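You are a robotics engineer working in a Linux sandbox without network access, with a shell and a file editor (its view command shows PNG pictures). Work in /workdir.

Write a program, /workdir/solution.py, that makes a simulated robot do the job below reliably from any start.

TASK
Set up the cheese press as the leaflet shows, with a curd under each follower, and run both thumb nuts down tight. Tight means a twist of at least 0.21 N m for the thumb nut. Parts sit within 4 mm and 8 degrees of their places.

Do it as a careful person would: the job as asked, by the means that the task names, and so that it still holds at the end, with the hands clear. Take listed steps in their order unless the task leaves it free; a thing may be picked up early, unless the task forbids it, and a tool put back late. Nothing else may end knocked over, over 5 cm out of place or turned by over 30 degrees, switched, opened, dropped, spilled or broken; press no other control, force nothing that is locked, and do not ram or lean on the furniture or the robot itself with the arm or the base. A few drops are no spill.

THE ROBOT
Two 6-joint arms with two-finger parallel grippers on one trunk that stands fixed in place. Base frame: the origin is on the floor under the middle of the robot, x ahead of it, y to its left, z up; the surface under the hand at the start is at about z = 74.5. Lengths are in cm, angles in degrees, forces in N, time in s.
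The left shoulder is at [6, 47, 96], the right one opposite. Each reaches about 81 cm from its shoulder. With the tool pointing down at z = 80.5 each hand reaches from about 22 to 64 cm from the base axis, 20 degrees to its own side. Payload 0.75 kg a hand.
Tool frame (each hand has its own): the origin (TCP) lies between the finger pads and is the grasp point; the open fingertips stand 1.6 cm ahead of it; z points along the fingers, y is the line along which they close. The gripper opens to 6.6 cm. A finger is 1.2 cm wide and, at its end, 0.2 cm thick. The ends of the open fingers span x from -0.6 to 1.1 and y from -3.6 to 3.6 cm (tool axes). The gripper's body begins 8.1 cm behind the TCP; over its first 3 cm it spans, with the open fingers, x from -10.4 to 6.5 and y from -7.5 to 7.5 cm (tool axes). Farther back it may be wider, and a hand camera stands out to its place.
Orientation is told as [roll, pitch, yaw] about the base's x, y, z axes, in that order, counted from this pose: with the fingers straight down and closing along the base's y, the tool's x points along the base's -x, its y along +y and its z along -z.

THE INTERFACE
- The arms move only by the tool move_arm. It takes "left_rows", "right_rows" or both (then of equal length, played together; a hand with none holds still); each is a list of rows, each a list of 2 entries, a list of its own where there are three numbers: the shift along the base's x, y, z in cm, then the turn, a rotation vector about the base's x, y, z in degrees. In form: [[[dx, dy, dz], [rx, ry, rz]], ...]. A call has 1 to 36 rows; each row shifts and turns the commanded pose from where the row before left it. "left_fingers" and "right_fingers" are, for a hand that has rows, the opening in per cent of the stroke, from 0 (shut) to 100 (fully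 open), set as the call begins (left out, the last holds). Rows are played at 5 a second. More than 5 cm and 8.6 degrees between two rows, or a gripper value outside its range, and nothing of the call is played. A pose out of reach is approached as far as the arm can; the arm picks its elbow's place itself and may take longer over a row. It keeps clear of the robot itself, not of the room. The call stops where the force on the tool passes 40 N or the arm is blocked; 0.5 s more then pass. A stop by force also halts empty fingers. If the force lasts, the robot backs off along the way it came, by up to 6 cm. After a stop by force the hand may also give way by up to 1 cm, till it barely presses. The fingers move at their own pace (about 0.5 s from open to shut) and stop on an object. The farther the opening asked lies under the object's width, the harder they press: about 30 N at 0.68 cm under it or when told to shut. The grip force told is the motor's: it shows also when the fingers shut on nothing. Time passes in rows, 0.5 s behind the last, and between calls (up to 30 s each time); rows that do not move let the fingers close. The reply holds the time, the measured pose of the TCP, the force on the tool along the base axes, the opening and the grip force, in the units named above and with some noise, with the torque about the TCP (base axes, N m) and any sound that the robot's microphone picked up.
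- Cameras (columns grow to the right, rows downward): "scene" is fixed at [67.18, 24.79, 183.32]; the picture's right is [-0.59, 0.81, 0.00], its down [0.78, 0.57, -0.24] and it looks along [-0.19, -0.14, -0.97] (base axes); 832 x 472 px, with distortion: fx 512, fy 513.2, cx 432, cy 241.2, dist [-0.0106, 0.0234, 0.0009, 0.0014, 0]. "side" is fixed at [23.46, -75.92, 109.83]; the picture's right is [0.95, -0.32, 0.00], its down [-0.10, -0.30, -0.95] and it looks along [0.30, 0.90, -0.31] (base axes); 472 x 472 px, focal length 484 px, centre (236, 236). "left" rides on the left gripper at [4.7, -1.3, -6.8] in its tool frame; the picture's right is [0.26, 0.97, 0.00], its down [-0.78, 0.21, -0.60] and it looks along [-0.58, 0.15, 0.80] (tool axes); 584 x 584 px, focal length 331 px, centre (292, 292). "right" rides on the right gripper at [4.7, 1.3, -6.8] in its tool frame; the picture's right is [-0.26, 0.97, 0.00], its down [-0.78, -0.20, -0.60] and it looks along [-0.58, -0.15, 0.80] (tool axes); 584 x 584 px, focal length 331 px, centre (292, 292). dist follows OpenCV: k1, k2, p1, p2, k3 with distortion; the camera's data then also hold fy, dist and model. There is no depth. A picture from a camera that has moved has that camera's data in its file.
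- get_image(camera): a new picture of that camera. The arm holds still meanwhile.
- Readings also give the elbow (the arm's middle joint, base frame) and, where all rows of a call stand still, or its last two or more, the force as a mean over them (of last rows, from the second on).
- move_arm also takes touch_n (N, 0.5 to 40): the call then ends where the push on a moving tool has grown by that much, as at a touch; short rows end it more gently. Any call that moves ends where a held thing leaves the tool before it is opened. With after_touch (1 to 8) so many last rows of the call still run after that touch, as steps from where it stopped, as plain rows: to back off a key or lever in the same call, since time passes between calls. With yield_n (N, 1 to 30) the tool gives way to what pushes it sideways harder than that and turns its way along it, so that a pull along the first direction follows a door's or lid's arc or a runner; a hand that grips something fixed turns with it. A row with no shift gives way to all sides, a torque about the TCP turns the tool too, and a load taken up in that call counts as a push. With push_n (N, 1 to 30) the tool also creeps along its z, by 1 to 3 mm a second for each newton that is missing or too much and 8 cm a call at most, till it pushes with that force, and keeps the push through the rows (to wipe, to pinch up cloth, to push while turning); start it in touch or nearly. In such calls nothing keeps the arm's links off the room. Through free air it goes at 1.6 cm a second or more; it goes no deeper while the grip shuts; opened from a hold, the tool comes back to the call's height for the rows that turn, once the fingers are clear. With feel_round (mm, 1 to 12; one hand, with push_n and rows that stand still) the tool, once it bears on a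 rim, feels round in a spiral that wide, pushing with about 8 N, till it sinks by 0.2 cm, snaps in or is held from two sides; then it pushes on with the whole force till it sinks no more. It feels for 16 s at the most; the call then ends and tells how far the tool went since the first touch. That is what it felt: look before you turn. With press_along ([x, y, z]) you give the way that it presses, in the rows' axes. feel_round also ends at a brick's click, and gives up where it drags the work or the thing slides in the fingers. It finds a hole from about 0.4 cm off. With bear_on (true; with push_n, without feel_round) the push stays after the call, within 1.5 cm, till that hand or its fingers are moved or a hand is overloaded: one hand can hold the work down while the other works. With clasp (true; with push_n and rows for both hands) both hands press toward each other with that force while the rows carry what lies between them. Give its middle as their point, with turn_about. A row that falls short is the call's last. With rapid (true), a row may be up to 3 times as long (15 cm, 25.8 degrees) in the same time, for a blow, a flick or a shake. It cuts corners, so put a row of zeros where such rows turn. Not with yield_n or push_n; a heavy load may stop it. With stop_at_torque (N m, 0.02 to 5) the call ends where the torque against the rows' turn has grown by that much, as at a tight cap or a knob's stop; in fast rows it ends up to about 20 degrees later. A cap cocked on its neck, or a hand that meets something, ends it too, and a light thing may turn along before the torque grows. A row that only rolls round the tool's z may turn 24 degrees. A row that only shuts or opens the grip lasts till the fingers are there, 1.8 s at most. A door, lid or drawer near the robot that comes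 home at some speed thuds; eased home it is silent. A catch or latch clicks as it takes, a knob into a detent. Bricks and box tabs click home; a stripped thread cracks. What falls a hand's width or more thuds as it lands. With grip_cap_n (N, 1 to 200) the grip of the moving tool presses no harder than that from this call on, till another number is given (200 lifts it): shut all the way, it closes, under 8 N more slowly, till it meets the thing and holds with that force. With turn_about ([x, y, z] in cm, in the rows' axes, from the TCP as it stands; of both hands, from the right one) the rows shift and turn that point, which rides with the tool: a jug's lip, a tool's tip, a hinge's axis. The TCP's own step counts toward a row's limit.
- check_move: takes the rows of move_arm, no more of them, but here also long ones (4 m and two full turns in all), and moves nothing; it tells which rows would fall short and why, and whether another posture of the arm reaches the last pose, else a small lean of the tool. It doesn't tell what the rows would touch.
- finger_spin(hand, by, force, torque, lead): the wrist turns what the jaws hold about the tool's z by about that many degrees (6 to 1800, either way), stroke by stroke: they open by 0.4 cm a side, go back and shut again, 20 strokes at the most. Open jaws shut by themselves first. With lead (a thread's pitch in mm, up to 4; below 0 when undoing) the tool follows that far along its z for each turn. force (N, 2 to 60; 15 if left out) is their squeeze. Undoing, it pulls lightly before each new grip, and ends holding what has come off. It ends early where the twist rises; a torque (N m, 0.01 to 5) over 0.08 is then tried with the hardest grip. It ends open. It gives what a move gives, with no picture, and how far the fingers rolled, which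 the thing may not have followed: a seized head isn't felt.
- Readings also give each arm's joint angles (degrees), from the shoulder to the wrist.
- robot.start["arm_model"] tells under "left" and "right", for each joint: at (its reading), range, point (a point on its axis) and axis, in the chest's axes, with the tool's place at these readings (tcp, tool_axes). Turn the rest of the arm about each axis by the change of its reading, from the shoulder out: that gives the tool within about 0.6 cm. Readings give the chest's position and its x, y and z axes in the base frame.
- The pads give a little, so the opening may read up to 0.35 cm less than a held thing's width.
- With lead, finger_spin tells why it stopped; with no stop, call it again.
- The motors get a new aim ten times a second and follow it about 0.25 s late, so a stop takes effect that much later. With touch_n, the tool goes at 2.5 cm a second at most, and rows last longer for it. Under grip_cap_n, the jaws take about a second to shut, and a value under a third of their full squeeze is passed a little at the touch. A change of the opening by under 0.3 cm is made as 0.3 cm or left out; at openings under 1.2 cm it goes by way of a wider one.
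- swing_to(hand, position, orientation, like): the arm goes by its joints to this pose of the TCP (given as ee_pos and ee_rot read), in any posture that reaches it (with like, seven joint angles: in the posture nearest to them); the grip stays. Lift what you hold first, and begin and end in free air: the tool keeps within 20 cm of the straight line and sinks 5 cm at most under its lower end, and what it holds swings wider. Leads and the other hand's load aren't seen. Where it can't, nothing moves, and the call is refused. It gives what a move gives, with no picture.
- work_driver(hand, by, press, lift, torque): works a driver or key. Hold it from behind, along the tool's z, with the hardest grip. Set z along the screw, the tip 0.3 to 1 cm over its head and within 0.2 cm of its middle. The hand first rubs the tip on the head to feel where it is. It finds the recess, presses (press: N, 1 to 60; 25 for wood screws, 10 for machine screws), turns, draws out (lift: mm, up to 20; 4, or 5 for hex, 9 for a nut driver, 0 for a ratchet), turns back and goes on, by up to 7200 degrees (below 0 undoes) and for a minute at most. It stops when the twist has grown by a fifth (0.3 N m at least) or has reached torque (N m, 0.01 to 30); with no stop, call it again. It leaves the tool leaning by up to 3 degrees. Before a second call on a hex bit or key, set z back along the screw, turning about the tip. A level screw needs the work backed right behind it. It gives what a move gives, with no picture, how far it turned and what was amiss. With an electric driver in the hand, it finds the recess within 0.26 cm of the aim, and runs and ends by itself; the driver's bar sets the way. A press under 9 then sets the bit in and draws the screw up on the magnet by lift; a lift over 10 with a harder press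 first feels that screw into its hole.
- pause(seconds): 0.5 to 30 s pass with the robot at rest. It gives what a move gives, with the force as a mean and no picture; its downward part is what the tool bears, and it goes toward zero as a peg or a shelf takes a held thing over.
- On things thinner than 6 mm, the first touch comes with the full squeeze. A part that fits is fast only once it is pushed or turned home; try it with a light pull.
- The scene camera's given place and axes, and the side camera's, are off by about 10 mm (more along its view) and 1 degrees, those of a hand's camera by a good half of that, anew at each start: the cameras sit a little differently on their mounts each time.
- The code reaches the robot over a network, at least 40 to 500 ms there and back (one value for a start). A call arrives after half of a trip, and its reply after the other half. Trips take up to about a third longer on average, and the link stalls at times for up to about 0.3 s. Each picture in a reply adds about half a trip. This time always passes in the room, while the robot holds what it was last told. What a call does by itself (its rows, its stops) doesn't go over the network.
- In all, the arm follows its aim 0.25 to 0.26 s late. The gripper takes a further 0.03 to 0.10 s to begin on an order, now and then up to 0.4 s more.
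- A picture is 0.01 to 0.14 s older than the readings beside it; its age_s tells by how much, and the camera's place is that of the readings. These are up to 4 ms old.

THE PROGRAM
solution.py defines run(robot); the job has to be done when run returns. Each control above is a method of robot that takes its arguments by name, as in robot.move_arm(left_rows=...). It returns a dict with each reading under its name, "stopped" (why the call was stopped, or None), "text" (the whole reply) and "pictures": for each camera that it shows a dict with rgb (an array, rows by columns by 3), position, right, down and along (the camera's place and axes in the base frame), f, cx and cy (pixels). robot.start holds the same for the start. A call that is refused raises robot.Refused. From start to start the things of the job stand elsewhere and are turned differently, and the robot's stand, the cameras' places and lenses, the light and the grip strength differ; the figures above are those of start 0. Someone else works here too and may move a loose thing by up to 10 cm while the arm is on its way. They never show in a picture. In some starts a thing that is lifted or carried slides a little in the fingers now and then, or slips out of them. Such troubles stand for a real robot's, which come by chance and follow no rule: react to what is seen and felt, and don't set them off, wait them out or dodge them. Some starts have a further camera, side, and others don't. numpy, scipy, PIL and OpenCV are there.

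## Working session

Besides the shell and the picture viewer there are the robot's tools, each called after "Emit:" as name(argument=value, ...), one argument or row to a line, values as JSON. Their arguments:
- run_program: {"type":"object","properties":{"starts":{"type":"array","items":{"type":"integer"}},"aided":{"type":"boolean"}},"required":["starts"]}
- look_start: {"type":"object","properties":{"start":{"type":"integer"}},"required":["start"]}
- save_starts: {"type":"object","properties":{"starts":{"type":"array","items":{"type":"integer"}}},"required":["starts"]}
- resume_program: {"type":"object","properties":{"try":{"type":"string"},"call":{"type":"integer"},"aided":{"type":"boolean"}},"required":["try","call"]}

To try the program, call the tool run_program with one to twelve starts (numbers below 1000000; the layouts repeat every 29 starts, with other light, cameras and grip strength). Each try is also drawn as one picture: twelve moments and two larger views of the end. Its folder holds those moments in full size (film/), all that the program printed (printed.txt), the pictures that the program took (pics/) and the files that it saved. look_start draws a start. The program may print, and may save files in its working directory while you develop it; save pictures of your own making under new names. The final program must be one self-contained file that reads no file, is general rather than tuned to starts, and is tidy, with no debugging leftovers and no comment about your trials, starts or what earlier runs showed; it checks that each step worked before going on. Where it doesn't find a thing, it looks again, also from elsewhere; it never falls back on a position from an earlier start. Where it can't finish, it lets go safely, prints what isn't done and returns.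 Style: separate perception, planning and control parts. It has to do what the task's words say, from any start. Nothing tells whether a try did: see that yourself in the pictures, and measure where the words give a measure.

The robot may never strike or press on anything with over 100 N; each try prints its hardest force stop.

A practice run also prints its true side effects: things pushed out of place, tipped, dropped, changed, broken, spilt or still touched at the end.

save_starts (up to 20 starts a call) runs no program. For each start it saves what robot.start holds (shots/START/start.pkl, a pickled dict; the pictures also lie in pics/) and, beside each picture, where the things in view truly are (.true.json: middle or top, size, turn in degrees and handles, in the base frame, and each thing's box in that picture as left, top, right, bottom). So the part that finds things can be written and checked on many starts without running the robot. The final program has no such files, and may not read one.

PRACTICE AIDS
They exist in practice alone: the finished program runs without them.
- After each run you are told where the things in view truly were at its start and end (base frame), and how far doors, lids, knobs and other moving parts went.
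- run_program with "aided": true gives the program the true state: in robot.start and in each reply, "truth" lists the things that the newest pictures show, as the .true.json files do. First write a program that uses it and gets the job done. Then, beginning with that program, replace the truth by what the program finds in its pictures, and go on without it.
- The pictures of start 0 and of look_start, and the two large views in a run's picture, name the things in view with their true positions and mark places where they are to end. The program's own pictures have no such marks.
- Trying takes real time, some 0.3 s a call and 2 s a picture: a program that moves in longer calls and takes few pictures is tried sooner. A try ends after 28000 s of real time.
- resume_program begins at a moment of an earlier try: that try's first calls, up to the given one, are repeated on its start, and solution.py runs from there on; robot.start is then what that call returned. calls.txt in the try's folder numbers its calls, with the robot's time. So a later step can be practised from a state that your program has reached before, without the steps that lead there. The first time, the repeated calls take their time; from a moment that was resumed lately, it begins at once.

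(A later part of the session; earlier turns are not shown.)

View /workdir/v/a.png

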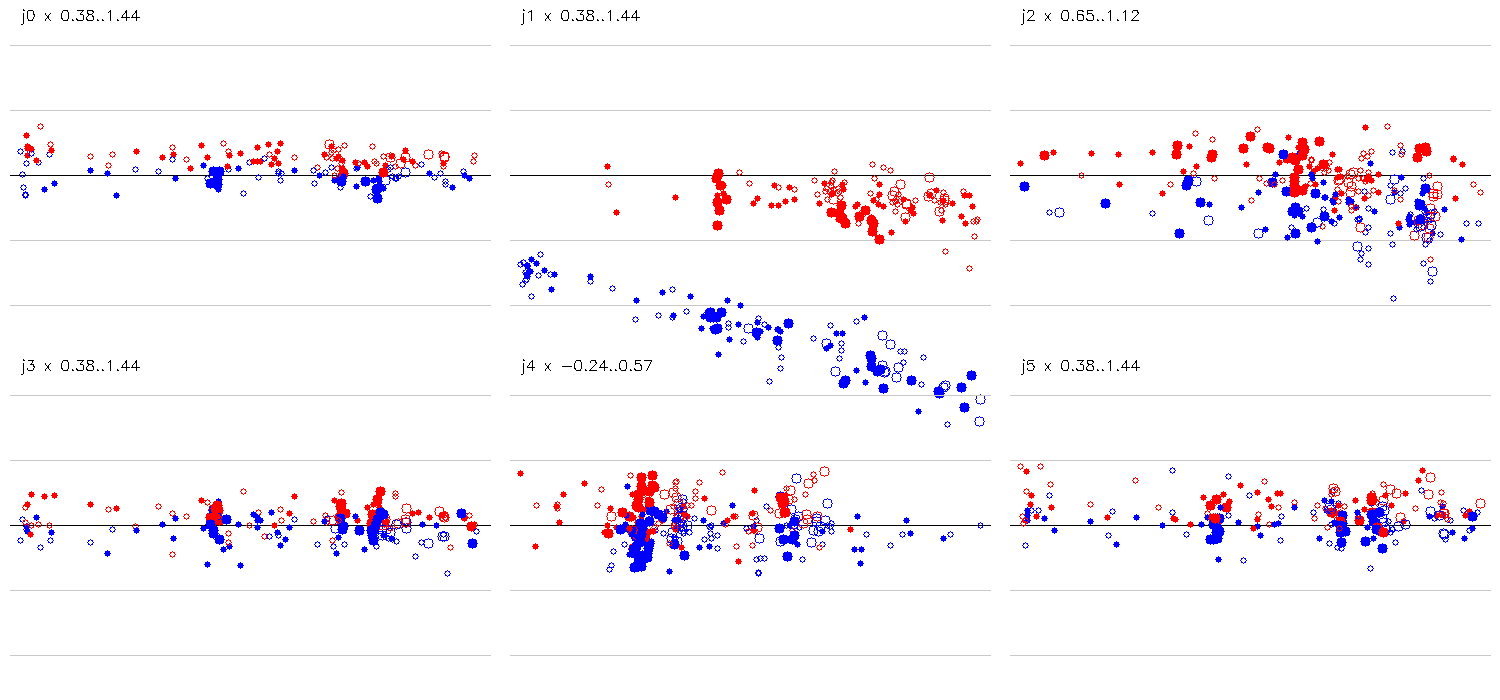

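```bash
cd /workdir; wc -l src/*.py; cat build.sh; cat src/00_geometry.py src/10_shapes.py
```

```text
   158 src/00_geometry.py
   256 src/10_shapes.py
   219 src/20_calibration.py
   124 src/25_fit.py
   255 src/30_search.py
   378 src/40_planning.py
    85 src/45_base.py
   183 src/50_control.py
   277 src/60_skills.py
   117 src/70_job.py
   106 src/90_dev.py
  2158 total
#!/bin/bash
# ./build.sh            -> final file
# ./build.sh dev        -> final + harness
# ./build.sh exp/x.py   -> library parts + experiment + harness
cd /workdir
LIB=$(ls src/[0-5]*.py)
if [ -z "$1" ]; then cat $LIB src/[6-8]*.py > solution.py
elif [ "$1" = dev ]; then cat $LIB src/[6-8]*.py src/90_dev.py > solution.py
else cat $LIB $(ls src/[6-8]*.py 2>/dev/null) "$1" src/90_dev.py > solution.py; fi
cat $LIB $(ls src/[6-8]*.py 2>/dev/null) > S.py
python -m py_compile solution.py && wc -l solution.py
"""Sets up the cheese press: pan, molds, curds, followers, bar, springs, thumb nuts.

The file has five parts: geometry, perception, planning, control and the job itself.
Lengths are in cm, angles in degrees, places in the robot's base frame.
"""
import functools
import itertools

import cv2
import numpy as np
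from scipy.interpolate import interp1d
from scipy.sparse import coo_matrix
from scipy.sparse.csgraph import connected_components
from scipy.spatial import ConvexHull
from scipy.spatial.distance import cdist
from scipy.spatial.transform import Rotation

# ======================================================================================
# GEOMETRY: poses, the arms' kinematics and the shapes of the parts
# ======================================================================================

X, Y, Z = np.eye(3)
HANDS = ("left", "right")
TABLE_Z = 74.5


def vec(*values):
    return np.array(values, float)


def norm(v):
    return np.linalg.norm(v, axis=-1)


def unit(v):
    return v / np.maximum(norm(v), 1e-9)[..., None]


def rotation(vector):
    """The matrix of a rotation vector."""
    return cv2.Rodrigues(np.radians(np.asarray(vector, float)))[0]


def rotation_vector(matrix):
    return Rotation.from_matrix(matrix).as_rotvec(degrees=True)


def angle_between(a, b):
    return np.degrees(np.arccos(np.clip(unit(a) @ unit(b), -1, 1)))


def azimuth(v):
    return np.degrees(np.arctan2(v[1], v[0]))


def wrap(angle, period=360.0):
    return (angle + period / 2) % period - period / 2


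def swing(a, b):
    """The shortest rotation that takes direction a to direction b."""
    axis = np.cross(a, b)
    if norm(axis) < 1e-6:
        axis = np.cross(a, X if abs(a[0]) < 0.8 else Y)
    return rotation(unit(axis) * angle_between(a, b))


class Pose:
    """A place p and a matrix R whose columns are the axes."""

    def __init__(self, p=(0, 0, 0), R=None):
        self.p = np.array(p, float)
        self.R = np.eye(3) if R is None else R

    def __matmul__(self, other):
        return Pose(self.p + self.R @ other.p, self.R @ other.R)

    def __call__(self, points):
        return np.asarray(points) @ self.R.T + self.p

    def inverse(self):
        return Pose(-self.p @ self.R, self.R.T)

    def local(self, points):
        return (np.asarray(points) - self.p) @ self.R

    def shifted(self, step):
        return Pose(self.p + step, self.R)

    def turned(self, vector, about=None):
        turn = rotation(vector)
        about = self.p if about is None else about
        return Pose(about + turn @ (self.p - about), turn @ self.R)

    def backed(self, distance):
        return self.shifted(-distance * self.axis)

    def toward(self, other, share):
        turn = rotation(share * rotation_vector(other.R @ self.R.T))
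        return Pose(self.p + share * (other.p - self.p), turn @ self.R)

    @property
    def axis(self):
        return self.R[:, 2]

    @property
    def yaw(self):
        return azimuth(self.R[:, 0])

    @property
    def tilt(self):
        return angle_between(self.axis, Z)


def level_pose(p, yaw=0.0):
    return Pose(p, rotation(Z * yaw))


class Kinematics:
    """One arm. Joints: waist, shoulder, elbow, forearm roll, wrist pitch, wrist roll."""

    UPPER_ARM, UPPER_BEND, FOREARM, HAND = 30.585, 11.227, 30.0, 20.0
    LOW = vec(-170, -60, 23, -160, 15, -168)
    HIGH = vec(170, 68, 150, 160, 120, 168)

    def __init__(self, shoulder):
        self.shoulder = np.array(shoulder, float)

    def links(self, q):
        """The elbow, the wrist's centre and the tool's pose."""
        waist = rotation(Z * q[0])
        elbow = self.shoulder + self.UPPER_ARM * (waist @ rotation(Y * (q[1] + self.UPPER_BEND)))[:, 2]
        forearm = waist @ rotation(Y * (q[1] + q[2]))
        wrist = elbow + self.FOREARM * forearm[:, 2]
        R = forearm @ rotation(Z * q[3]) @ rotation(Y * q[4]) @ rotation(Z * q[5])
        return elbow, wrist, Pose(wrist + self.HAND * R[:, 2], R)

    def pose(self, q):
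        return self.links(q)[2]

    def joints(self, pose):
        v = pose.p - self.HAND * pose.axis - self.shoulder
        a, b, d = self.UPPER_ARM, self.FOREARM, norm(v)
        to_wrist = np.degrees(np.arctan2(np.hypot(v[0], v[1]), v[2]))
        at_shoulder = np.degrees(np.arccos(np.clip((a * a + d * d - b * b) / (2 * a * d), -1, 1)))
        at_elbow = np.degrees(np.arccos(np.clip((d * d - a * a - b * b) / (2 * a * b), -1, 1)))
        q = [azimuth(v), to_wrist - at_shoulder - self.UPPER_BEND, at_elbow + self.UPPER_BEND]
        W = (rotation(Z * q[0]) @ rotation(Y * (q[1] + q[2]))).T @ pose.R
        wrist = np.arctan2(W[1, 2], W[0, 2]), np.arccos(np.clip(W[2, 2], -1, 1)), np.arctan2(W[2, 1], -W[2, 0])
        return np.r_[q, np.degrees(wrist)]

    def allows(self, q):
        return bool(np.all(q >= self.LOW) and np.all(q <= self.HIGH))

    def facing(self, p, tilt=0.0, roll=0.0, lean=0.0):
        """A tool pose at p: down, tilted away from the shoulder, leaned sideways, rolled."""
        R = rotation(Z * azimuth(p - self.shoulder)) @ rotation(Y * (180 - tilt))
        return Pose(p, R @ rotation(X * lean) @ rotation(Z * roll))


class Solid:
    """A solid with one outline (r, z) all round its core, which is a point or a rectangle.

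    The outline runs outward along the underside, up the flank and inward over the top.
    """

    GRID, MARGIN = 0.04, 2.0

    def __init__(self, outline, core=(0, 0), at=(0, 0), lobes=0, lobe_depth=0.0):
        self.outline, self.core, self.at = np.array(outline, float), np.array(core, float), vec(*at, 0)
        self.lobes, self.lobe_depth = lobes, lobe_depth
        sides = np.diff(self.outline, axis=0)
        self.normals = unit(sides[:, ::-1] * [1, -1])
        self.low = vec(0, self.outline[:, 1].min() - self.MARGIN)
        self.high = self.outline.max(0) + self.MARGIN
        self.field = self.distance_field()

    def distance_field(self):
        r, z = (np.arange(a, b + 2 * self.GRID, self.GRID) for a, b in zip(self.low, self.high))
        grid = np.stack(np.meshgrid(r, z, indexing="ij"), -1)
        nearest, inside = np.full(grid.shape[:2], np.inf), np.zeros(grid.shape[:2], bool)
        for a, b in zip(self.outline, np.roll(self.outline, -1, 0)):
            if a[0] + b[0] > 0 and norm(b - a) > 0:
                share = np.clip((grid - a) @ (b - a) / norm(b - a) ** 2, 0, 1)
                nearest = np.minimum(nearest, norm(grid - a - share[..., None] * (b - a)))
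            if a[1] != b[1]:
                spans = (a[1] > grid[..., 1]) != (b[1] > grid[..., 1])
                inside ^= spans & (grid[..., 0] < a[0] + (grid[..., 1] - a[1]) * (b[0] - a[0]) / (b[1] - a[1]))
        return np.where(inside, -nearest, nearest).astype(np.float32)

    def waviness(self, angle):
        return 1 - self.lobe_depth * np.abs(np.sin(self.lobes * angle / 2)) ** 1.4

    def distance(self, points):
        """The distance of points from the surface, negative inside."""
        x, y = (np.maximum(np.abs(points[..., i] - self.at[i]) - self.core[i], 0) for i in (0, 1))
        r, z = np.sqrt(x * x + y * y), points[..., 2]
        if self.lobes:
            r = r / self.waviness(np.arctan2(y, x))
        near_r, near_z = np.minimum(r, self.high[0]), np.clip(z, self.low[1], self.high[1])
        cell = (near_r / self.GRID + 0.5).astype(int), ((near_z - self.low[1]) / self.GRID + 0.5).astype(int)
        return self.field[cell] + np.maximum(r - near_r, np.abs(z - near_z))

    def rim(self, r, z, spacing):
        """Points round the solid at one place of its outline, with outward and tangent directions."""
        if self.core.any():
            points, outward = [], []
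            for out, along in ((X, Y), (-X, Y), (Y, X), (-Y, X)):
                half, across = self.core @ along[:2], self.core @ np.abs(out[:2])
                count = max(3, int(2 * half / spacing))
                steps = ((np.arange(count) + 0.5) * 2 / count - 1) * half
                points.append(steps[:, None] * along + (across + r) * out)
                outward.append(np.tile(out, (count, 1)))
            points, outward = np.vstack(points), np.vstack(outward)
            return points + self.at + z * Z, outward, np.cross(Z, outward)
        count = max(10, int(2 * np.pi * r / spacing)) if not self.lobes else 6 * self.lobes
        angle = (np.arange(count) + 0.5) * 2 * np.pi / count
        outward = np.c_[np.cos(angle), np.sin(angle), 0 * angle]
        points = r * self.waviness(angle)[:, None] * outward
        return points + self.at + z * Z, outward, unit(np.roll(points, -1, 0) - np.roll(points, 1, 0))

    def creases(self, spacing):
        """For each corner of the outline: points, tangents, both faces' normals and the bend."""
        for (r, z), a, b in zip(self.outline[1:-1], self.normals, self.normals[1:]):
            points, outward, tangents = self.rim(r, z, spacing)
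            bend = np.degrees(np.arctan2(a[0] * b[1] - a[1] * b[0], a @ b))
            yield points, tangents, a[0] * outward + a[1] * Z, b[0] * outward + b[1] * Z, np.full(len(points), bend)

    def flanks(self, spacing):
        """Places of the outline that can form a silhouette: rows of centre, r and normal."""
        for a, b, normal in zip(self.outline, self.outline[1:], self.normals):
            if normal[0] > 0.3 and not self.core.any() and not self.lobes:
                count = int(norm(b - a) / spacing + 0.5)
                for share in (np.arange(count) + 0.5) / max(count, 1):
                    r, z = a + share * (b - a)
                    yield *(self.at + z * Z), r, *normal


class Shape:
    """A part: solids in a frame whose origin is the middle of its underside."""

    def __init__(self, solids, spacing, marks=()):
        self.solids = solids
        creases = [crease for solid in [*solids, *marks] for crease in solid.creases(spacing)]
        self.points, self.tangents, self.before, self.after, self.bend = map(np.concatenate, zip(*creases))
        self.flanks = np.array([row for solid in solids for row in solid.flanks(min(spacing, 0.5))]).reshape(-1, 6)
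        self.height = max(solid.outline[:, 1].max() for solid in solids)
        self.middle = Z * self.height / 2
        self.radius = norm(self.points - self.middle).max()
        self.skin = np.vstack([solid.rim(r, z, 0.7)[0] for solid in solids for a, b in zip(solid.outline, solid.outline[1:])
                               for r, z in np.linspace(a, b, int(norm(b - a) / 0.7) + 1, endpoint=False)])

    def distance(self, points):
        return np.min([solid.distance(points) for solid in self.solids], axis=0)

    def edges(self, eye):
        """Points and tangents of the edges that face an eye; some may lie behind other faces."""
        a, b = (np.einsum("ni,ni->n", normal, unit(eye - self.points)) > 0.02 for normal in (self.before, self.after))
        shown = np.where(self.bend > 30, a | b, np.where(self.bend < -30, a & b, (a != b) & (self.bend > 0)))
        points, tangents = [self.points[shown]], [self.tangents[shown]]
        centre, (r, out, up) = self.flanks[:, :3], self.flanks[:, 3:].T
        to_eye = eye - centre
        cosine = (r - up * to_eye[:, 2] / out) / np.maximum(norm(to_eye[:, :2]), 1e-6)
        for side in (-1, 1):
            angle = np.arctan2(to_eye[:, 1], to_eye[:, 0]) + side * np.arccos(np.clip(cosine, -1, 1))
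            outward = np.c_[np.cos(angle), np.sin(angle), 0 * angle]
            points.append((centre + r[:, None] * outward)[np.abs(cosine) < 0.95])
            tangents.append((out[:, None] * Z - up[:, None] * outward)[np.abs(cosine) < 0.95])
        return np.vstack(points), np.vstack(tangents)


class Squashed(Shape):
    """A shape that is scaled along its axes."""

    def __init__(self, shape, scale):
        super().__init__(shape.solids, 0.3)
        self.scale = vec(*scale)

    def distance(self, points):
        return super().distance(points / self.scale)

    def edges(self, eye):
        return [self.scale * part for part in super().edges(eye / self.scale)]


def block(length, width, z0, z1, at=(0, 0), corner=0.1):
    return Solid([(0, z0), (corner, z0), (corner, z1), (0, z1)], (length / 2 - corner, width / 2 - corner), at)


def bore(radius, at=(0, 0), depth=1.6):
    return Solid([(radius + 0.2, depth), (radius, depth), (radius, 0), (radius + 0.2, 0)], at=at)


ENDS = (-1, 1)
DECK, COLLAR_LOW, COLLAR_TOP, ROD_TOP, ROD_X, RING_X = 2.48, 10.4, 11.17, 17.6, 9.7, 3.69
PAN_FLOOR, MOLD_FLOOR = 0.34, 0.46
ROD = [(0, DECK), (0.68, DECK), (0.68, DECK + 0.7), (0.38, DECK + 0.7), (0.38, COLLAR_LOW), (1.0, COLLAR_LOW),
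       (1.0, COLLAR_TOP), (0.38, COLLAR_TOP), (0.38, ROD_TOP - 0.1), (0.29, ROD_TOP), (0, ROD_TOP)]
PEG = [(0, DECK), (0.375, DECK), (0.375, DECK + 0.62), (0.15, DECK + 0.92), (0, DECK + 0.92)]
PEG_PLACES = [(a * x, b * y) for x, y in ((8.29, 2.8), (5.5, 4.99)) for a in ENDS for b in ENDS]
RING = [(3.47, PAN_FLOOR), (3.47, 1.2), (3.34, 1.2), (3.16, 1.0), (3.16, PAN_FLOOR)]
TRAY = [(0, 0), (0.4, 0), (0.56, 0.2), (0.56, 1.63), (0.4, 1.63), (0.4, PAN_FLOOR), (0, PAN_FLOOR)]
ROUND, OBLONG = 0, 180


class Kind:
    """What is known of a part before it is seen.

    period is the turn about its axis that leaves it as it was (0: any). tone and its spread are
    the colour that it shows at the height core. leans are the tilts in which it may come to rest.
    """

    def __init__(self, name, count, shape, period, core=0.0, tone=None, spread=None, leans=(0,), reversible=False):
        self.name, self.count, self.shape, self.period, self.reversible = name, count, shape, period, reversible
        self.core, self.tone, self.spread, self.leans = Z * core, tone, spread, leans

    def attitudes(self):
        """The ways in which it may be turned at rest, as closely spaced as a search needs them."""
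        if self.period >= OBLONG:
            return [rotation(Z * yaw) @ rotation(X * lean) for yaw in np.arange(0, self.period, 45 / min(self.shape.radius, 14))
                    for lean in self.leans]
        return [rotation(Z * yaw) @ rotation(X * lean) for lean in self.leans
                for yaw in range(0, 360 if lean % 180 else 1, 45 if lean > 30 else 60)]

    def resting_poses(self):
        """Poses at x = y = 0: on the table, on a board or half on it."""
        lifts = (0,) if self.shape.radius > 14 else (0, 0.5, 1) if self.shape.radius < 10 else (0, 0.9, 1.8)
        return [Pose([*-(R @ self.shape.middle)[:2], TABLE_Z + lift - (self.shape.skin @ R[2]).min()], R)
                for R in self.attitudes() for lift in lifts]

    def symmetries(self, step=15, flips=True):
        """Poses, in its own frame, in which it looks the same."""
        turns = [level_pose(0 * Z, yaw) for yaw in range(0, 360, self.period or step)]
        over = Pose(Z * self.shape.height, rotation(X * 180))
        return turns + [over @ turn for turn in turns if flips and self.reversible]

    def nearest(self, pose, like):
        """Of the poses that look like pose, the one that is turned most like another."""
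        pose = max((pose @ turn for turn in self.symmetries()), key=lambda same: np.trace(same.R @ like.R.T))
        return pose if self.period else Pose(pose.p, swing(like.axis, pose.axis) @ like.R)

    def squared(self, pose):
        """A pose that looks the same, is right way up if that is free, and has its y level if that is."""
        return self.nearest(pose, level_pose(pose.p, azimuth(pose.axis)).turned(np.cross(Z, pose.axis) * 60))


BASE = Kind("base", 1, Shape([block(23.42, 12.92, 0.47, DECK)] + [Solid(ROD, at=(end * ROD_X, 0)) for end in ENDS]
                             + [Solid(PEG, at=place) for place in PEG_PLACES], 0.6),
            OBLONG, 2.0, (0.15, 0.35, 5.3), (0.08, 0.12, 0.3))
BOARD = Kind("board", 2, Shape([block(26.9, 27.9, 0, 1.0)], 1.2), OBLONG, 1.0, (0.18, 0.36, 4.9), (0.2, 0.3, 1.0))
RESTS = Kind("bar's rests", 1, Shape([block(1.0, 5.3, 1.0, 1.7, at=(end * 6, 10.3)) for end in ENDS], 1.2), 360)
PINS = Kind("springs' pins", 1, Shape([block(0.7, 0.7, 1.0, 2.4, at=(10, y)) for y in (-2, -9)], 1.2), 360)
LEAFLET = Kind("leaflet", 1, Shape([block(42, 29.7, 0, 0.3, at=(0, 11))], 1.5), 360, 0.15, (0.05, 0.1, 5.4), (0.1, 0.12, 0.4), (60,))
PAN = Kind("whey pan", 1, Shape([Solid(TRAY, (7.14, 3.86))] + [Solid(RING, at=(end * RING_X, 0)) for end in ENDS], 0.7),
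           OBLONG, 0.3, (0.07, 0.09, 4.95), (0.07, 0.1, 0.4))
MOLD = Kind("mold", 2, Shape([Solid([(0, 0), (2.8, 0), (3.1, 0.32), (3.1, 6), (2.79, 6), (2.8, MOLD_FLOOR), (0, MOLD_FLOOR)])], 0.45),
            ROUND, 3.0, (0.14, 0.21, 4.6), (0.08, 0.11, 0.45), (0, 14, 90))
CURD = Kind("curd", 2, Shape([Solid([(0, 0), (2.34, 0), (2.61, 0.52), (2.64, 2), (2.61, 3.48), (2.34, 4), (0, 4)])], 0.3),
            ROUND, 2.0, (0.04, 0.17, 5.4), (0.07, 0.15, 0.25), (0, 18, 90), reversible=True)
SQUEEZED_CURD = Kind("curd", 2, Squashed(CURD.shape, (1, 0.88, 1)), ROUND, reversible=True)
FOLLOWER = Kind("follower", 2, Shape([Solid([(0, 0), (2.6, 0), (2.75, 0.15), (2.75, 0.88), (2.66, 1.0), (1.3, 1.0), (1.3, 4.33),
                                             (1.15, 4.5), (0, 4.5)])], 0.35),
                ROUND, 0.8, (0.38, 0.62, 4.6), (0.14, 0.2, 0.45), (0, 17, 112))
BAR = Kind("bar", 1, Shape([block(23.4, 3.38, 0, 1.6)], 0.6, marks=[bore(0.48, (end * ROD_X, 0)) for end in ENDS]),
           OBLONG, 0.8, (0.48, 0.43, 4.4), (0.22, 0.25, 0.4), reversible=True)
SPRING = Kind("spring", 2, Shape([Solid([(0.92, 1.5), (0.92, 2.7), (0.98, 3), (0.44, 3), (0.44, 0), (0.98, 0), (0.92, 0.3), (0.92, 1.5)])], 0.15),
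              ROUND, 1.5, (-0.25, -0.41, 4.25), (0.15, 0.17, 0.45), (0, 90), reversible=True)
NUT = Kind("thumb nut", 2, Shape([Solid([(0, 0.56), (1.59, 0.56), (1.59, 1.6), (0, 1.6)], lobes=8, lobe_depth=0.096),
                                  Solid([(0, 0), (0.8, 0), (0.8, 0.9), (0, 0.9)])], 0.2, marks=[bore(0.44)]),
           45, 0.8, (0.13, 0.11, 3.75), (0.1, 0.11, 0.45), (0, 20, 45, 180))
KINDS = (BASE, BOARD, LEAFLET, PAN, MOLD, CURD, FOLLOWER, BAR, SPRING, NUT)


def box_points(low, high, spacing):
    grid = np.stack(np.meshgrid(*[np.linspace(a, b, int((b - a) / spacing) + 2) for a, b in zip(low, high)]), -1).reshape(-1, 3)
    return grid[np.any((grid == low) | (grid == high), axis=1)]


class Hand:
    """The gripper in the tool frame: two wedge fingers, the rail with its cameras, the wrist."""

    TIP, PAD_X, OPEN = 1.6, 0.3, 6.6
    DOWN = np.diag([-1.0, 1, -1])
    SECTIONS = np.array([(-7.2, -2.4, 2.4, 0.7, 3.4), (-5.3, -3.0, 3.0, 0.55, 3.0), (-2.7, -2.05, 2.05, 0.35, 2.5), (TIP, -0.2, 0.9, 0, 0.2)])
    FINGER = np.array([point for z, x0, x1, y0, y1 in interp1d(SECTIONS[:, 0], SECTIONS, axis=0)(TIP - np.linspace(0, 2.96, 14) ** 2)
                       for point in box_points((x0, y0, z), (x1, y1, z), 0.9)[::2]])
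    FINGER_FACES = ConvexHull([(x, y, z) for z, x0, x1, y0, y1 in SECTIONS for x in (x0, x1) for y in (y0, y1)]).equations
    BOXES = np.array([((-3.5, -7.5, -11), (3.5, 7.5, -7.2)), ((3.5, -3, -9.5), (6.5, 3, -6.3)),
                      ((-12.5, -3, -15), (-3.5, 3, -9.3)), ((-4, -4, -22), (4, 4, -11))])
    BODY = np.vstack([box_points(low, high, 1.3) for low, high in BOXES])
    SHAPE = Shape([block(*(high - low)[:2], low[2], high[2], (low + high)[:2] / 2) for low, high in BOXES] + [block(5, 11, -7.2, TIP)], 2)

    @classmethod
    def points(cls, opening):
        """Points all over the hand, and the room that each of them needs."""
        finger = cls.FINGER + Y * opening / 2
        points = np.vstack([finger, finger * (1, -1, 1), cls.BODY])
        return points, np.minimum(0.08 + 0.085 * (cls.TIP - points[:, 2]), 0.75)

    @classmethod
    def hides(cls, eye, points, opening, margin=0.12):
        """Which points, given in the tool frame, lie behind a finger for this eye."""
        hidden = np.zeros(len(points), bool)
        for side in ENDS:
            mirror, root = vec(1, side, 1), Y * opening / 2
            start, rays = eye * mirror - root, (points - eye) * mirror
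            speed = rays @ cls.FINGER_FACES[:, :3].T
            time = (margin - cls.FINGER_FACES @ [*start, 1]) / np.where(np.abs(speed) < 1e-9, 1e-9, speed)
            enter, leave = np.where(speed < 0, time, 0).max(1), np.where(speed >= 0, time, 1).min(1)
            hidden |= np.maximum(enter, 0) < np.minimum(leave, 1)
        return hidden


GRIPPER = Kind("hand", 2, Hand.SHAPE, 360)
```

```bash
cd /workdir; cat src/20_calibration.py src/25_fit.py
```

```text
# ======================================================================================
# PERCEPTION
# ======================================================================================

def told_camera(picture):
    """The pose of a picture's camera as the robot tells it."""
    axes = np.array([picture["right"], picture["down"], picture["along"]], float).T
    return Pose(picture["position"], Rotation.from_matrix(axes).as_matrix())


class View:
    """A hand camera's picture. The camera's axes are x right, y down, z along."""

    def __init__(self, picture, eye, opening):
        self.rgb = np.asarray(picture["rgb"])
        self.f = vec(picture["f"], picture.get("fy", picture["f"]))
        self.centre = vec(picture["cx"], picture["cy"]) - 0.5
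        self.size = vec(self.rgb.shape[1], self.rgb.shape[0])
        self.lens = np.c_[np.diag([*self.f, 0])[:, :2], [*self.centre, 1]]
        if np.any(picture.get("dist", 0)):
            self.rgb = cv2.undistort(self.rgb, self.lens, np.asarray(picture["dist"], float))
        self.eye, self.opening = eye, opening
        self.joints = eye.kinematics.joints(told_camera(picture) @ eye.told_mount.inverse())
        self.locate()

    def locate(self):
        """Works out where the tool and the camera truly were."""
        self.tool = self.eye.tool(self.joints)
        self.camera = self.tool @ self.eye.mount
        return self.camera

    def project(self, points):
        """Pixels of points; those behind the camera land far outside the picture."""
        local = self.camera.local(points)
        return local[..., :2] / np.maximum(local[..., 2:], 1e-3) * self.f + self.centre

    def inside(self, pixels, margin=0.0):
        return np.all((pixels >= margin) & (pixels <= self.size - 1 - margin), axis=-1)

    def behind_fingers(self, points):
        return Hand.hides(self.tool.local(self.camera.p), self.tool.local(points), self.opening)

    def shows(self, points):
        return self.inside(self.project(points), 4) & ~self.behind_fingers(points)

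    def flatten(self, image, corner, cell, size):
        """An image of this view laid on the level plane through corner; rows are y, columns x."""
        to_pixels = self.lens @ self.camera.R.T @ np.c_[cell * X, cell * Y, corner - self.camera.p]
        flat = cv2.warpPerspective(image, to_pixels, size, flags=cv2.INTER_LINEAR | cv2.WARP_INVERSE_MAP)
        flat[to_pixels[2, 0] * np.arange(size[0]) + to_pixels[2, 1] * np.arange(size[1])[:, None] < -to_pixels[2, 2]] = 0
        return flat


class HandEye:
    """How one arm's true joints, camera mount and stand differ from what its motors tell."""

    SPREAD = vec(2, 1, 1, 5, 3, 3, 0.6, 0.6, 0.8, 0.6, 0.6, 0.6, 0.1, 0.1, 0.1)

    def __init__(self, kinematics, told_mount):
        self.kinematics, self.told_mount = kinematics, told_mount
        self.errors = np.zeros(len(self.SPREAD))
        self.stand = Pose()

    def joint_error(self, q):
        """Offsets of the joints, and the sag of three of them under the arm's weight."""
        upper = np.sin(np.radians(q[1] + Kinematics.UPPER_BEND))
        fore, hand = np.sin(np.radians(q[1] + q[2])), np.sin(np.radians(q[1] + q[2] + q[4]))
        sag = self.errors[12:] * vec(upper + 0.5 * fore, fore + 0.3 * hand, hand)
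        return self.errors[:6] + vec(0, sag[0], sag[1], 0, sag[2], 0)

    def tool(self, told_joints):
        return self.stand @ self.kinematics.pose(told_joints + self.joint_error(told_joints))

    def told_joints(self, tool):
        """The joint readings at which the tool truly has this pose."""
        q = self.kinematics.joints(self.stand.inverse() @ tool)
        return q - self.joint_error(q - self.errors[:6])

    @property
    def mount(self):
        """The camera's true pose in the tool frame."""
        return Pose(self.told_mount.p + self.errors[6:9], rotation(self.errors[9:12]) @ self.told_mount.R)


def table_features(view, scale=10, extent=42):
    """Texture points of a view laid flat on the table: rays (camera axes) and descriptors."""
    corner = vec(*(view.camera.p + 0.4 * extent * view.camera.axis)[:2] - extent, TABLE_Z)
    flat = view.flatten(view.rgb, corner, 1 / scale, (2 * extent * scale,) * 2)
    lit = cv2.erode((cv2.blur(flat.max(2), (7, 7)) > 45).astype(np.uint8), np.ones((13, 13)))
    sift, grey = cv2.SIFT_create(2000, contrastThreshold=0.01), cv2.cvtColor(flat, cv2.COLOR_RGB2GRAY)
    keys = list({key.pt: key for key in sift.detect(grey, lit) if key.size < 14}.values())
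    for key in keys:
        key.angle = 0
    keys, found = sift.compute(grey, keys)
    if not keys:
        return np.zeros((0, 3)), np.zeros((0, 128), np.float32)
    places = corner + np.c_[(np.array([key.pt for key in keys]) - 0.25) / scale, np.zeros(len(keys))]
    return unit(view.camera.local(places)), unit(np.sqrt(found))


def match_pair(a, b, cameras, doubt):
    """Indices of the texture points that two views share, if the cameras are off by doubt at most."""
    (rays_a, looks_a), (rays_b, looks_b) = a, b
    world = [rays @ camera.R.T for rays, camera in zip((rays_a, rays_b), cameras)]
    places = [camera.p + w * (TABLE_Z + 0.5 - camera.p[2]) / w[:, 2:] for w, camera in zip(world, cameras)]
    i, j = np.nonzero(cdist(*places) < doubt + 2)
    apart = np.abs(unit(np.cross(world[0][i], world[1][j])) @ (cameras[0].p - cameras[1].p))
    i, j = i[apart < doubt], j[apart < doubt]
    if len(i) < 30:
        return i[:0], j[:0]
    likeness = np.zeros((len(rays_a), len(rays_b)), np.float32)
    likeness[i, j] = (looks_a @ looks_b.T)[i, j]
    rows, best = np.arange(len(rays_a)), likeness.argmax(1)
    top, mutual = likeness[rows, best], likeness.argmax(0)[best] == rows
    likeness[rows, best] = 0
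    i = np.flatnonzero(mutual & (top > 0.9) & (1 - top < 0.62 * (1 - likeness.max(1))))
    j = best[i]
    if len(i) >= 10:
        flat = [rays[:, :2] / rays[:, 2:] for rays in (rays_a[i], rays_b[j])]
        agree = cv2.findEssentialMat(*flat, np.eye(3), cv2.RANSAC, 0.999, 0.003)[1]
        if agree is not None and agree.sum() >= max(10, 0.4 * len(i)):
            return i[agree[:, 0] > 0], j[agree[:, 0] > 0]
    return i[:0], j[:0]


def match_views(features, cameras, doubts):
    """Tracks of texture points over the views: for each ray its view, its track, its direction."""
    first = np.cumsum([0] + [len(rays) for rays, _ in features])
    links = [np.zeros((2, 0), int)]
    for a, b in itertools.combinations(range(len(features)), 2):
        if doubts[a, b] > 0:
            links.append(np.array(match_pair(features[a], features[b], (cameras[a], cameras[b]), doubts[a, b])) + first[[a, b], None])
    links = np.hstack(links)
    track_of = connected_components(coo_matrix((np.ones(links.shape[1]), links), (first[-1],) * 2), directed=False)[1]
    view_of = np.repeat(np.arange(len(features)), np.diff(first))
    seen = np.bincount(track_of)
    seen_apart = np.bincount(np.unique(np.c_[track_of, view_of], axis=0)[:, 0])
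    keep = (seen[track_of] >= 2) & (seen == seen_apart)[track_of]
    return view_of[keep], np.unique(track_of[keep], return_inverse=True)[1], np.vstack([rays for rays, _ in features])[keep]


def triangulate(origins, rays, track_of):
    """The point nearest to each track's rays, and how well the rays' spread fixes it."""
    across = np.eye(3) - rays[:, :, None] * rays[:, None, :]
    A, b = np.zeros((track_of.max() + 1, 3, 3)), np.zeros((track_of.max() + 1, 3))
    np.add.at(A, track_of, across)
    np.add.at(b, track_of, np.einsum("nij,nj->ni", across, origins))
    return np.linalg.solve(A + 1e-9 * np.eye(3), b[..., None])[..., 0], A


def levelling(points):
    """The small motion that lays the table's texture points at the table's height."""
    points = points[np.abs(points[:, 2] - TABLE_Z) < 2]
    lifts, best = np.arange(-1, 1, 0.02), (-np.inf, Pose())
    for roll, pitch in itertools.product(np.arange(-0.6, 0.61, 0.05), repeat=2):
        tilt = Pose().turned([roll, pitch, 0], vec(45, 0, TABLE_Z))
        height = tilt(points)[:, 2] + lifts[:, None] - TABLE_Z
        on_table, on_boards = (np.exp(-((height - z) / 0.13) ** 2).sum(1) for z in (0, BOARD.shape.height))
        score = on_table + 0.7 * on_boards - (height < -0.3).sum(1) - 20 * (roll ** 2 + pitch ** 2)
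        if score.max() > best[0]:
            best = score.max(), tilt.shifted(Z * lifts[score.argmax()])
    return best[1]


def adjust(eyes, views, tracks, first_scale):
    """Sets the eyes' errors so that the rays of each track meet.

    Returns each ray's miss in pixels and the points that are well fixed.
    """
    view_of, track_of, rays = tracks
    spread = np.tile(HandEye.SPREAD, len(eyes))

    def misses(errors):
        for eye, own in zip(eyes, errors.reshape(len(eyes), -1)):
            eye.errors = own.copy()
        cameras = [view.locate() for view in views]
        origins = np.array([c.p for c in cameras])[view_of]
        world = np.einsum("nij,nj->ni", np.array([c.R for c in cameras])[view_of], rays)
        points, firmness = triangulate(origins, world, track_of)
        return (unit(points[track_of] - origins) - world) * views[0].f[0], points, firmness

    def residuals(errors, trust):
        return np.r_[(misses(errors)[0] * trust[track_of, None]).ravel(), 1.5 * errors / spread]

    errors = np.concatenate([eye.errors for eye in eyes])
    for scale in np.r_[np.geomspace(first_scale, 0.6, 8), 0.6]:
        miss, points, firmness = misses(errors)
        worst = np.zeros(len(points))
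        np.maximum.at(worst, track_of, norm(miss))
        trust = (np.linalg.eigvalsh(firmness)[:, 0] > 0.02) / (1 + (worst / scale) ** 2)
        now = residuals(errors, trust)
        slopes = np.array([(residuals(errors + 0.01 * e, trust) - now) / 0.01 for e in np.eye(len(errors))])
        errors = errors - np.linalg.solve(slopes @ slopes.T, slopes @ now)
    miss, points, _ = misses(errors)
    return norm(miss), points[trust > 0.2]


def calibrate(views):
    """Finds the errors of the views' HandEyes: the rays to each texture point meet, the table is level.

    Returns how many sound points the cameras share, or 0 if the rays do not meet.
    """
    eyes = list(dict.fromkeys(view.eye for view in views))
    owner = np.array([eyes.index(view.eye) for view in views])
    same, features = owner[:, None] == owner, [table_features(view) for view in views]
    for within, across, scale in ((7, 0, 15), (0.3, 6, 25), (0.25, 0.25, 2)):
        tracks = match_views(features, [view.camera for view in views], np.where(same, within, across))
        if len(tracks[0]) < 200:
            return 0
        miss, points = adjust(eyes, views, tracks, scale)
    stand = levelling(points) @ eyes[0].stand
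    for eye in eyes:
        eye.stand = stand
    for view in views:
        view.locate()
    sound = [set(tracks[1][(owner[tracks[0]] == k) & (miss < 1)]) for k in range(len(eyes))]
    return len(set.intersection(*sound)) if np.median(miss) < 0.8 else 0


class Thing:
    """A part of some kind at a pose."""

    def __init__(self, kind, pose):
        self.kind, self.shape, self.pose = kind, kind.shape, pose

    @property
    def middle(self):
        return self.pose(self.shape.middle)

    def distance(self, points):
        return self.shape.distance(self.pose.local(points))

    def hides(self, eye, points):
        """Which points lie behind this thing for the eye."""
        rays = unit(eye - points)
        passing = np.einsum("ni,ni->n", self.middle - points, rays)
        near = np.flatnonzero(norm(points + np.maximum(passing, 0)[:, None] * rays - self.middle) < self.shape.radius)
        hidden = np.zeros(len(points), bool)
        if len(near):
            first = np.maximum(passing[near] - self.shape.radius, 0.12)
            last = np.minimum(passing[near] + self.shape.radius, norm(eye - points[near]))
            steps = first[:, None] + np.maximum(last - first, 0)[:, None] * np.linspace(0, 1, 28) ** 1.5
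            hidden[near] = self.distance(points[near, None] + steps[..., None] * rays[near, None]).min(1) < -0.025
        return hidden


def visible_edges(view, thing, others):
    """The thing's edge points and tangents, in its own frame, that the view shows."""
    points, tangents = thing.shape.edges(thing.pose.local(view.camera.p))
    world = thing.pose(points)
    keep = np.flatnonzero(view.shows(world))
    for blocker in [thing, *others]:
        keep = keep[~blocker.hides(view.camera.p, world[keep])]
    return points[keep], tangents[keep]


def find_edges(view, pixels, tangents, reach):
    """For each pixel, how far along its normal the likeliest edge lies, and how clear it is (0 to 1)."""
    normals = tangents[:, ::-1] * [1, -1]
    offsets = np.arange(-int(2 * reach) - 2, int(2 * reach) + 3)
    line = pixels[:, None] + offsets[:, None] * normals[:, None]
    places = np.concatenate([line + along * tangents[:, None] for along in (-1.3, 0, 1.3)]).astype(np.float32)
    colours = cv2.remap(view.rgb, places, None, cv2.INTER_LINEAR, borderMode=cv2.BORDER_REPLICATE)
    colours = colours.reshape(3, len(pixels), -1, 3).mean(0, dtype=np.float32)
    slope = norm(colours[:, 2:] - colours[:, :-2])
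    before, here, after = slope[:, :-2], slope[:, 1:-1], slope[:, 2:]
    places = offsets[2:-2] + 0.5 * (after - before) / np.maximum(2 * here - before - after, 1e-3)
    clear = np.where((here >= before) & (here >= after), here ** 2 / (here ** 2 + 35.0 ** 2), 0)
    best = np.argmax(clear * np.exp(-0.5 * (np.clip(places, -50, 50) / reach) ** 2), axis=1)
    rows = np.arange(len(pixels))
    return np.where(clear[rows, best] > 0, places[rows, best], 0), clear[rows, best], normals


COMPASS = np.array([rotation(Z * yaw) @ X for yaw in range(0, 180, 30)])


class Guess:
    """A pose that is expected, and how far a point of the part, the pivot, may shift and turn from it along some axes."""

    def __init__(self, pose, shift, turn, pivot, axes=np.eye(3)):
        self.pose, self.pivot, self.doubt = pose, pivot, 2 * np.max(shift)
        self.scale = np.kron(np.eye(2), axes.T) / np.r_[np.ones(3) * shift, np.ones(3) * turn][:, None]

    @classmethod
    def resting(cls, thing, doubt):
        """For a thing that stands where it was seen or put, give or take doubt."""
        turn = min(np.degrees(doubt / 2 / thing.shape.radius), 4)
        tilt = 0.25 if thing.kind is BASE else min(turn, 2)
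        return cls(thing.pose, (doubt / 2, doubt / 2, min(doubt / 2, 0.15)), (tilt, tilt, turn), thing.shape.middle)

    @classmethod
    def held(cls, thing, tool):
        """For a thing between the pads, along which it may slide and turn."""
        return cls(thing.pose, (0.15, 0.08, 0.15), (1.5, 2, 1), thing.pose.local(tool.p), tool.R)

    def departure(self, pose):
        return self.scale @ np.r_[pose(self.pivot) - self.pose(self.pivot), rotation_vector(pose.R @ self.pose.R.T)]

    def surprise(self, pose):
        """How much more support a pose needs than the expected one."""
        return min(0.03 * np.log1p(self.departure(pose) ** 2).sum(), 0.28)


def fit(kind, pose, views, others=(), doubt=0.8, guess=None):
    """Moves a part until its edges lie on those of the pictures.

    doubt is how far off it may be at first. Returns the pose and its support: the share of its
    edges that the pictures bear out, for the direction of edges where that is least. With a
    guess, which draws the part toward it, a direction without any edges does not count.
    """
    shape = kind.shape
    prior = guess or Guess(pose, 2 * doubt + 0.4, np.degrees((2 * doubt + 0.4) / shape.radius), shape.middle)
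    reaches = np.geomspace(doubt, 0.03, 4 + int(2.2 * np.log2(doubt / 0.03)))
    for step, reach in enumerate(reaches):
        if step % 4 == 0:
            seen = [(view, *visible_edges(view, Thing(kind, pose), others)) for view in views]
            seen = [entry for entry in seen if len(entry[1]) > 3]
        if not seen:
            return pose, 0.0
        pivot, slopes, misses, weights, agree = pose(prior.pivot), [], [], [], []
        for view, points, tangents in seen:
            world = pose(points)
            pixels, *nudged = view.project(world + 0.01 * np.r_[[0 * X], np.eye(3)][:, None])
            gradient = (np.stack(nudged, -1) - pixels[..., None]) / 0.01
            pixels_per_cm = view.f[0] / np.median(norm(world - view.camera.p))
            width = np.clip(reach * pixels_per_cm, 1.0, 14)
            miss, clear, normals = find_edges(view, pixels, unit(np.einsum("nij,nj->ni", gradient, tangents @ pose.R.T)), width)
            push = np.einsum("ni,nij->nj", normals, gradient)
            slopes.append(np.c_[push, np.radians(np.cross(world - pivot, push))] / width)
            misses.append(miss / width)
            weights.append(clear)
            agree.append(clear * np.exp(-0.5 * (miss / max(1.2, 0.04 * pixels_per_cm)) ** 2))
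        slopes, misses, weights, agree = np.vstack(slopes), *map(np.concatenate, (misses, weights, agree))
        stiffness, change = (1 + len(misses) / 25) * prior.scale.T, np.zeros(6)
        for _ in range(3):
            trust = weights / (1 + ((misses - slopes @ change) / 0.7) ** 2) ** 2
            change = np.linalg.solve((slopes.T * trust) @ slopes + stiffness @ prior.scale,
                                     slopes.T @ (trust * misses) - stiffness @ prior.departure(pose))
        pose = pose.turned(change[3:], pivot).shifted(change[:3])
    ways, unseen = (unit(slopes[:, :3]) @ COMPASS.T) ** 4, 0.02 * len(agree) + 2
    return pose, ((agree @ ways + unseen * agree.mean() * bool(guess)) / (ways.sum(0) + unseen)).min()
```

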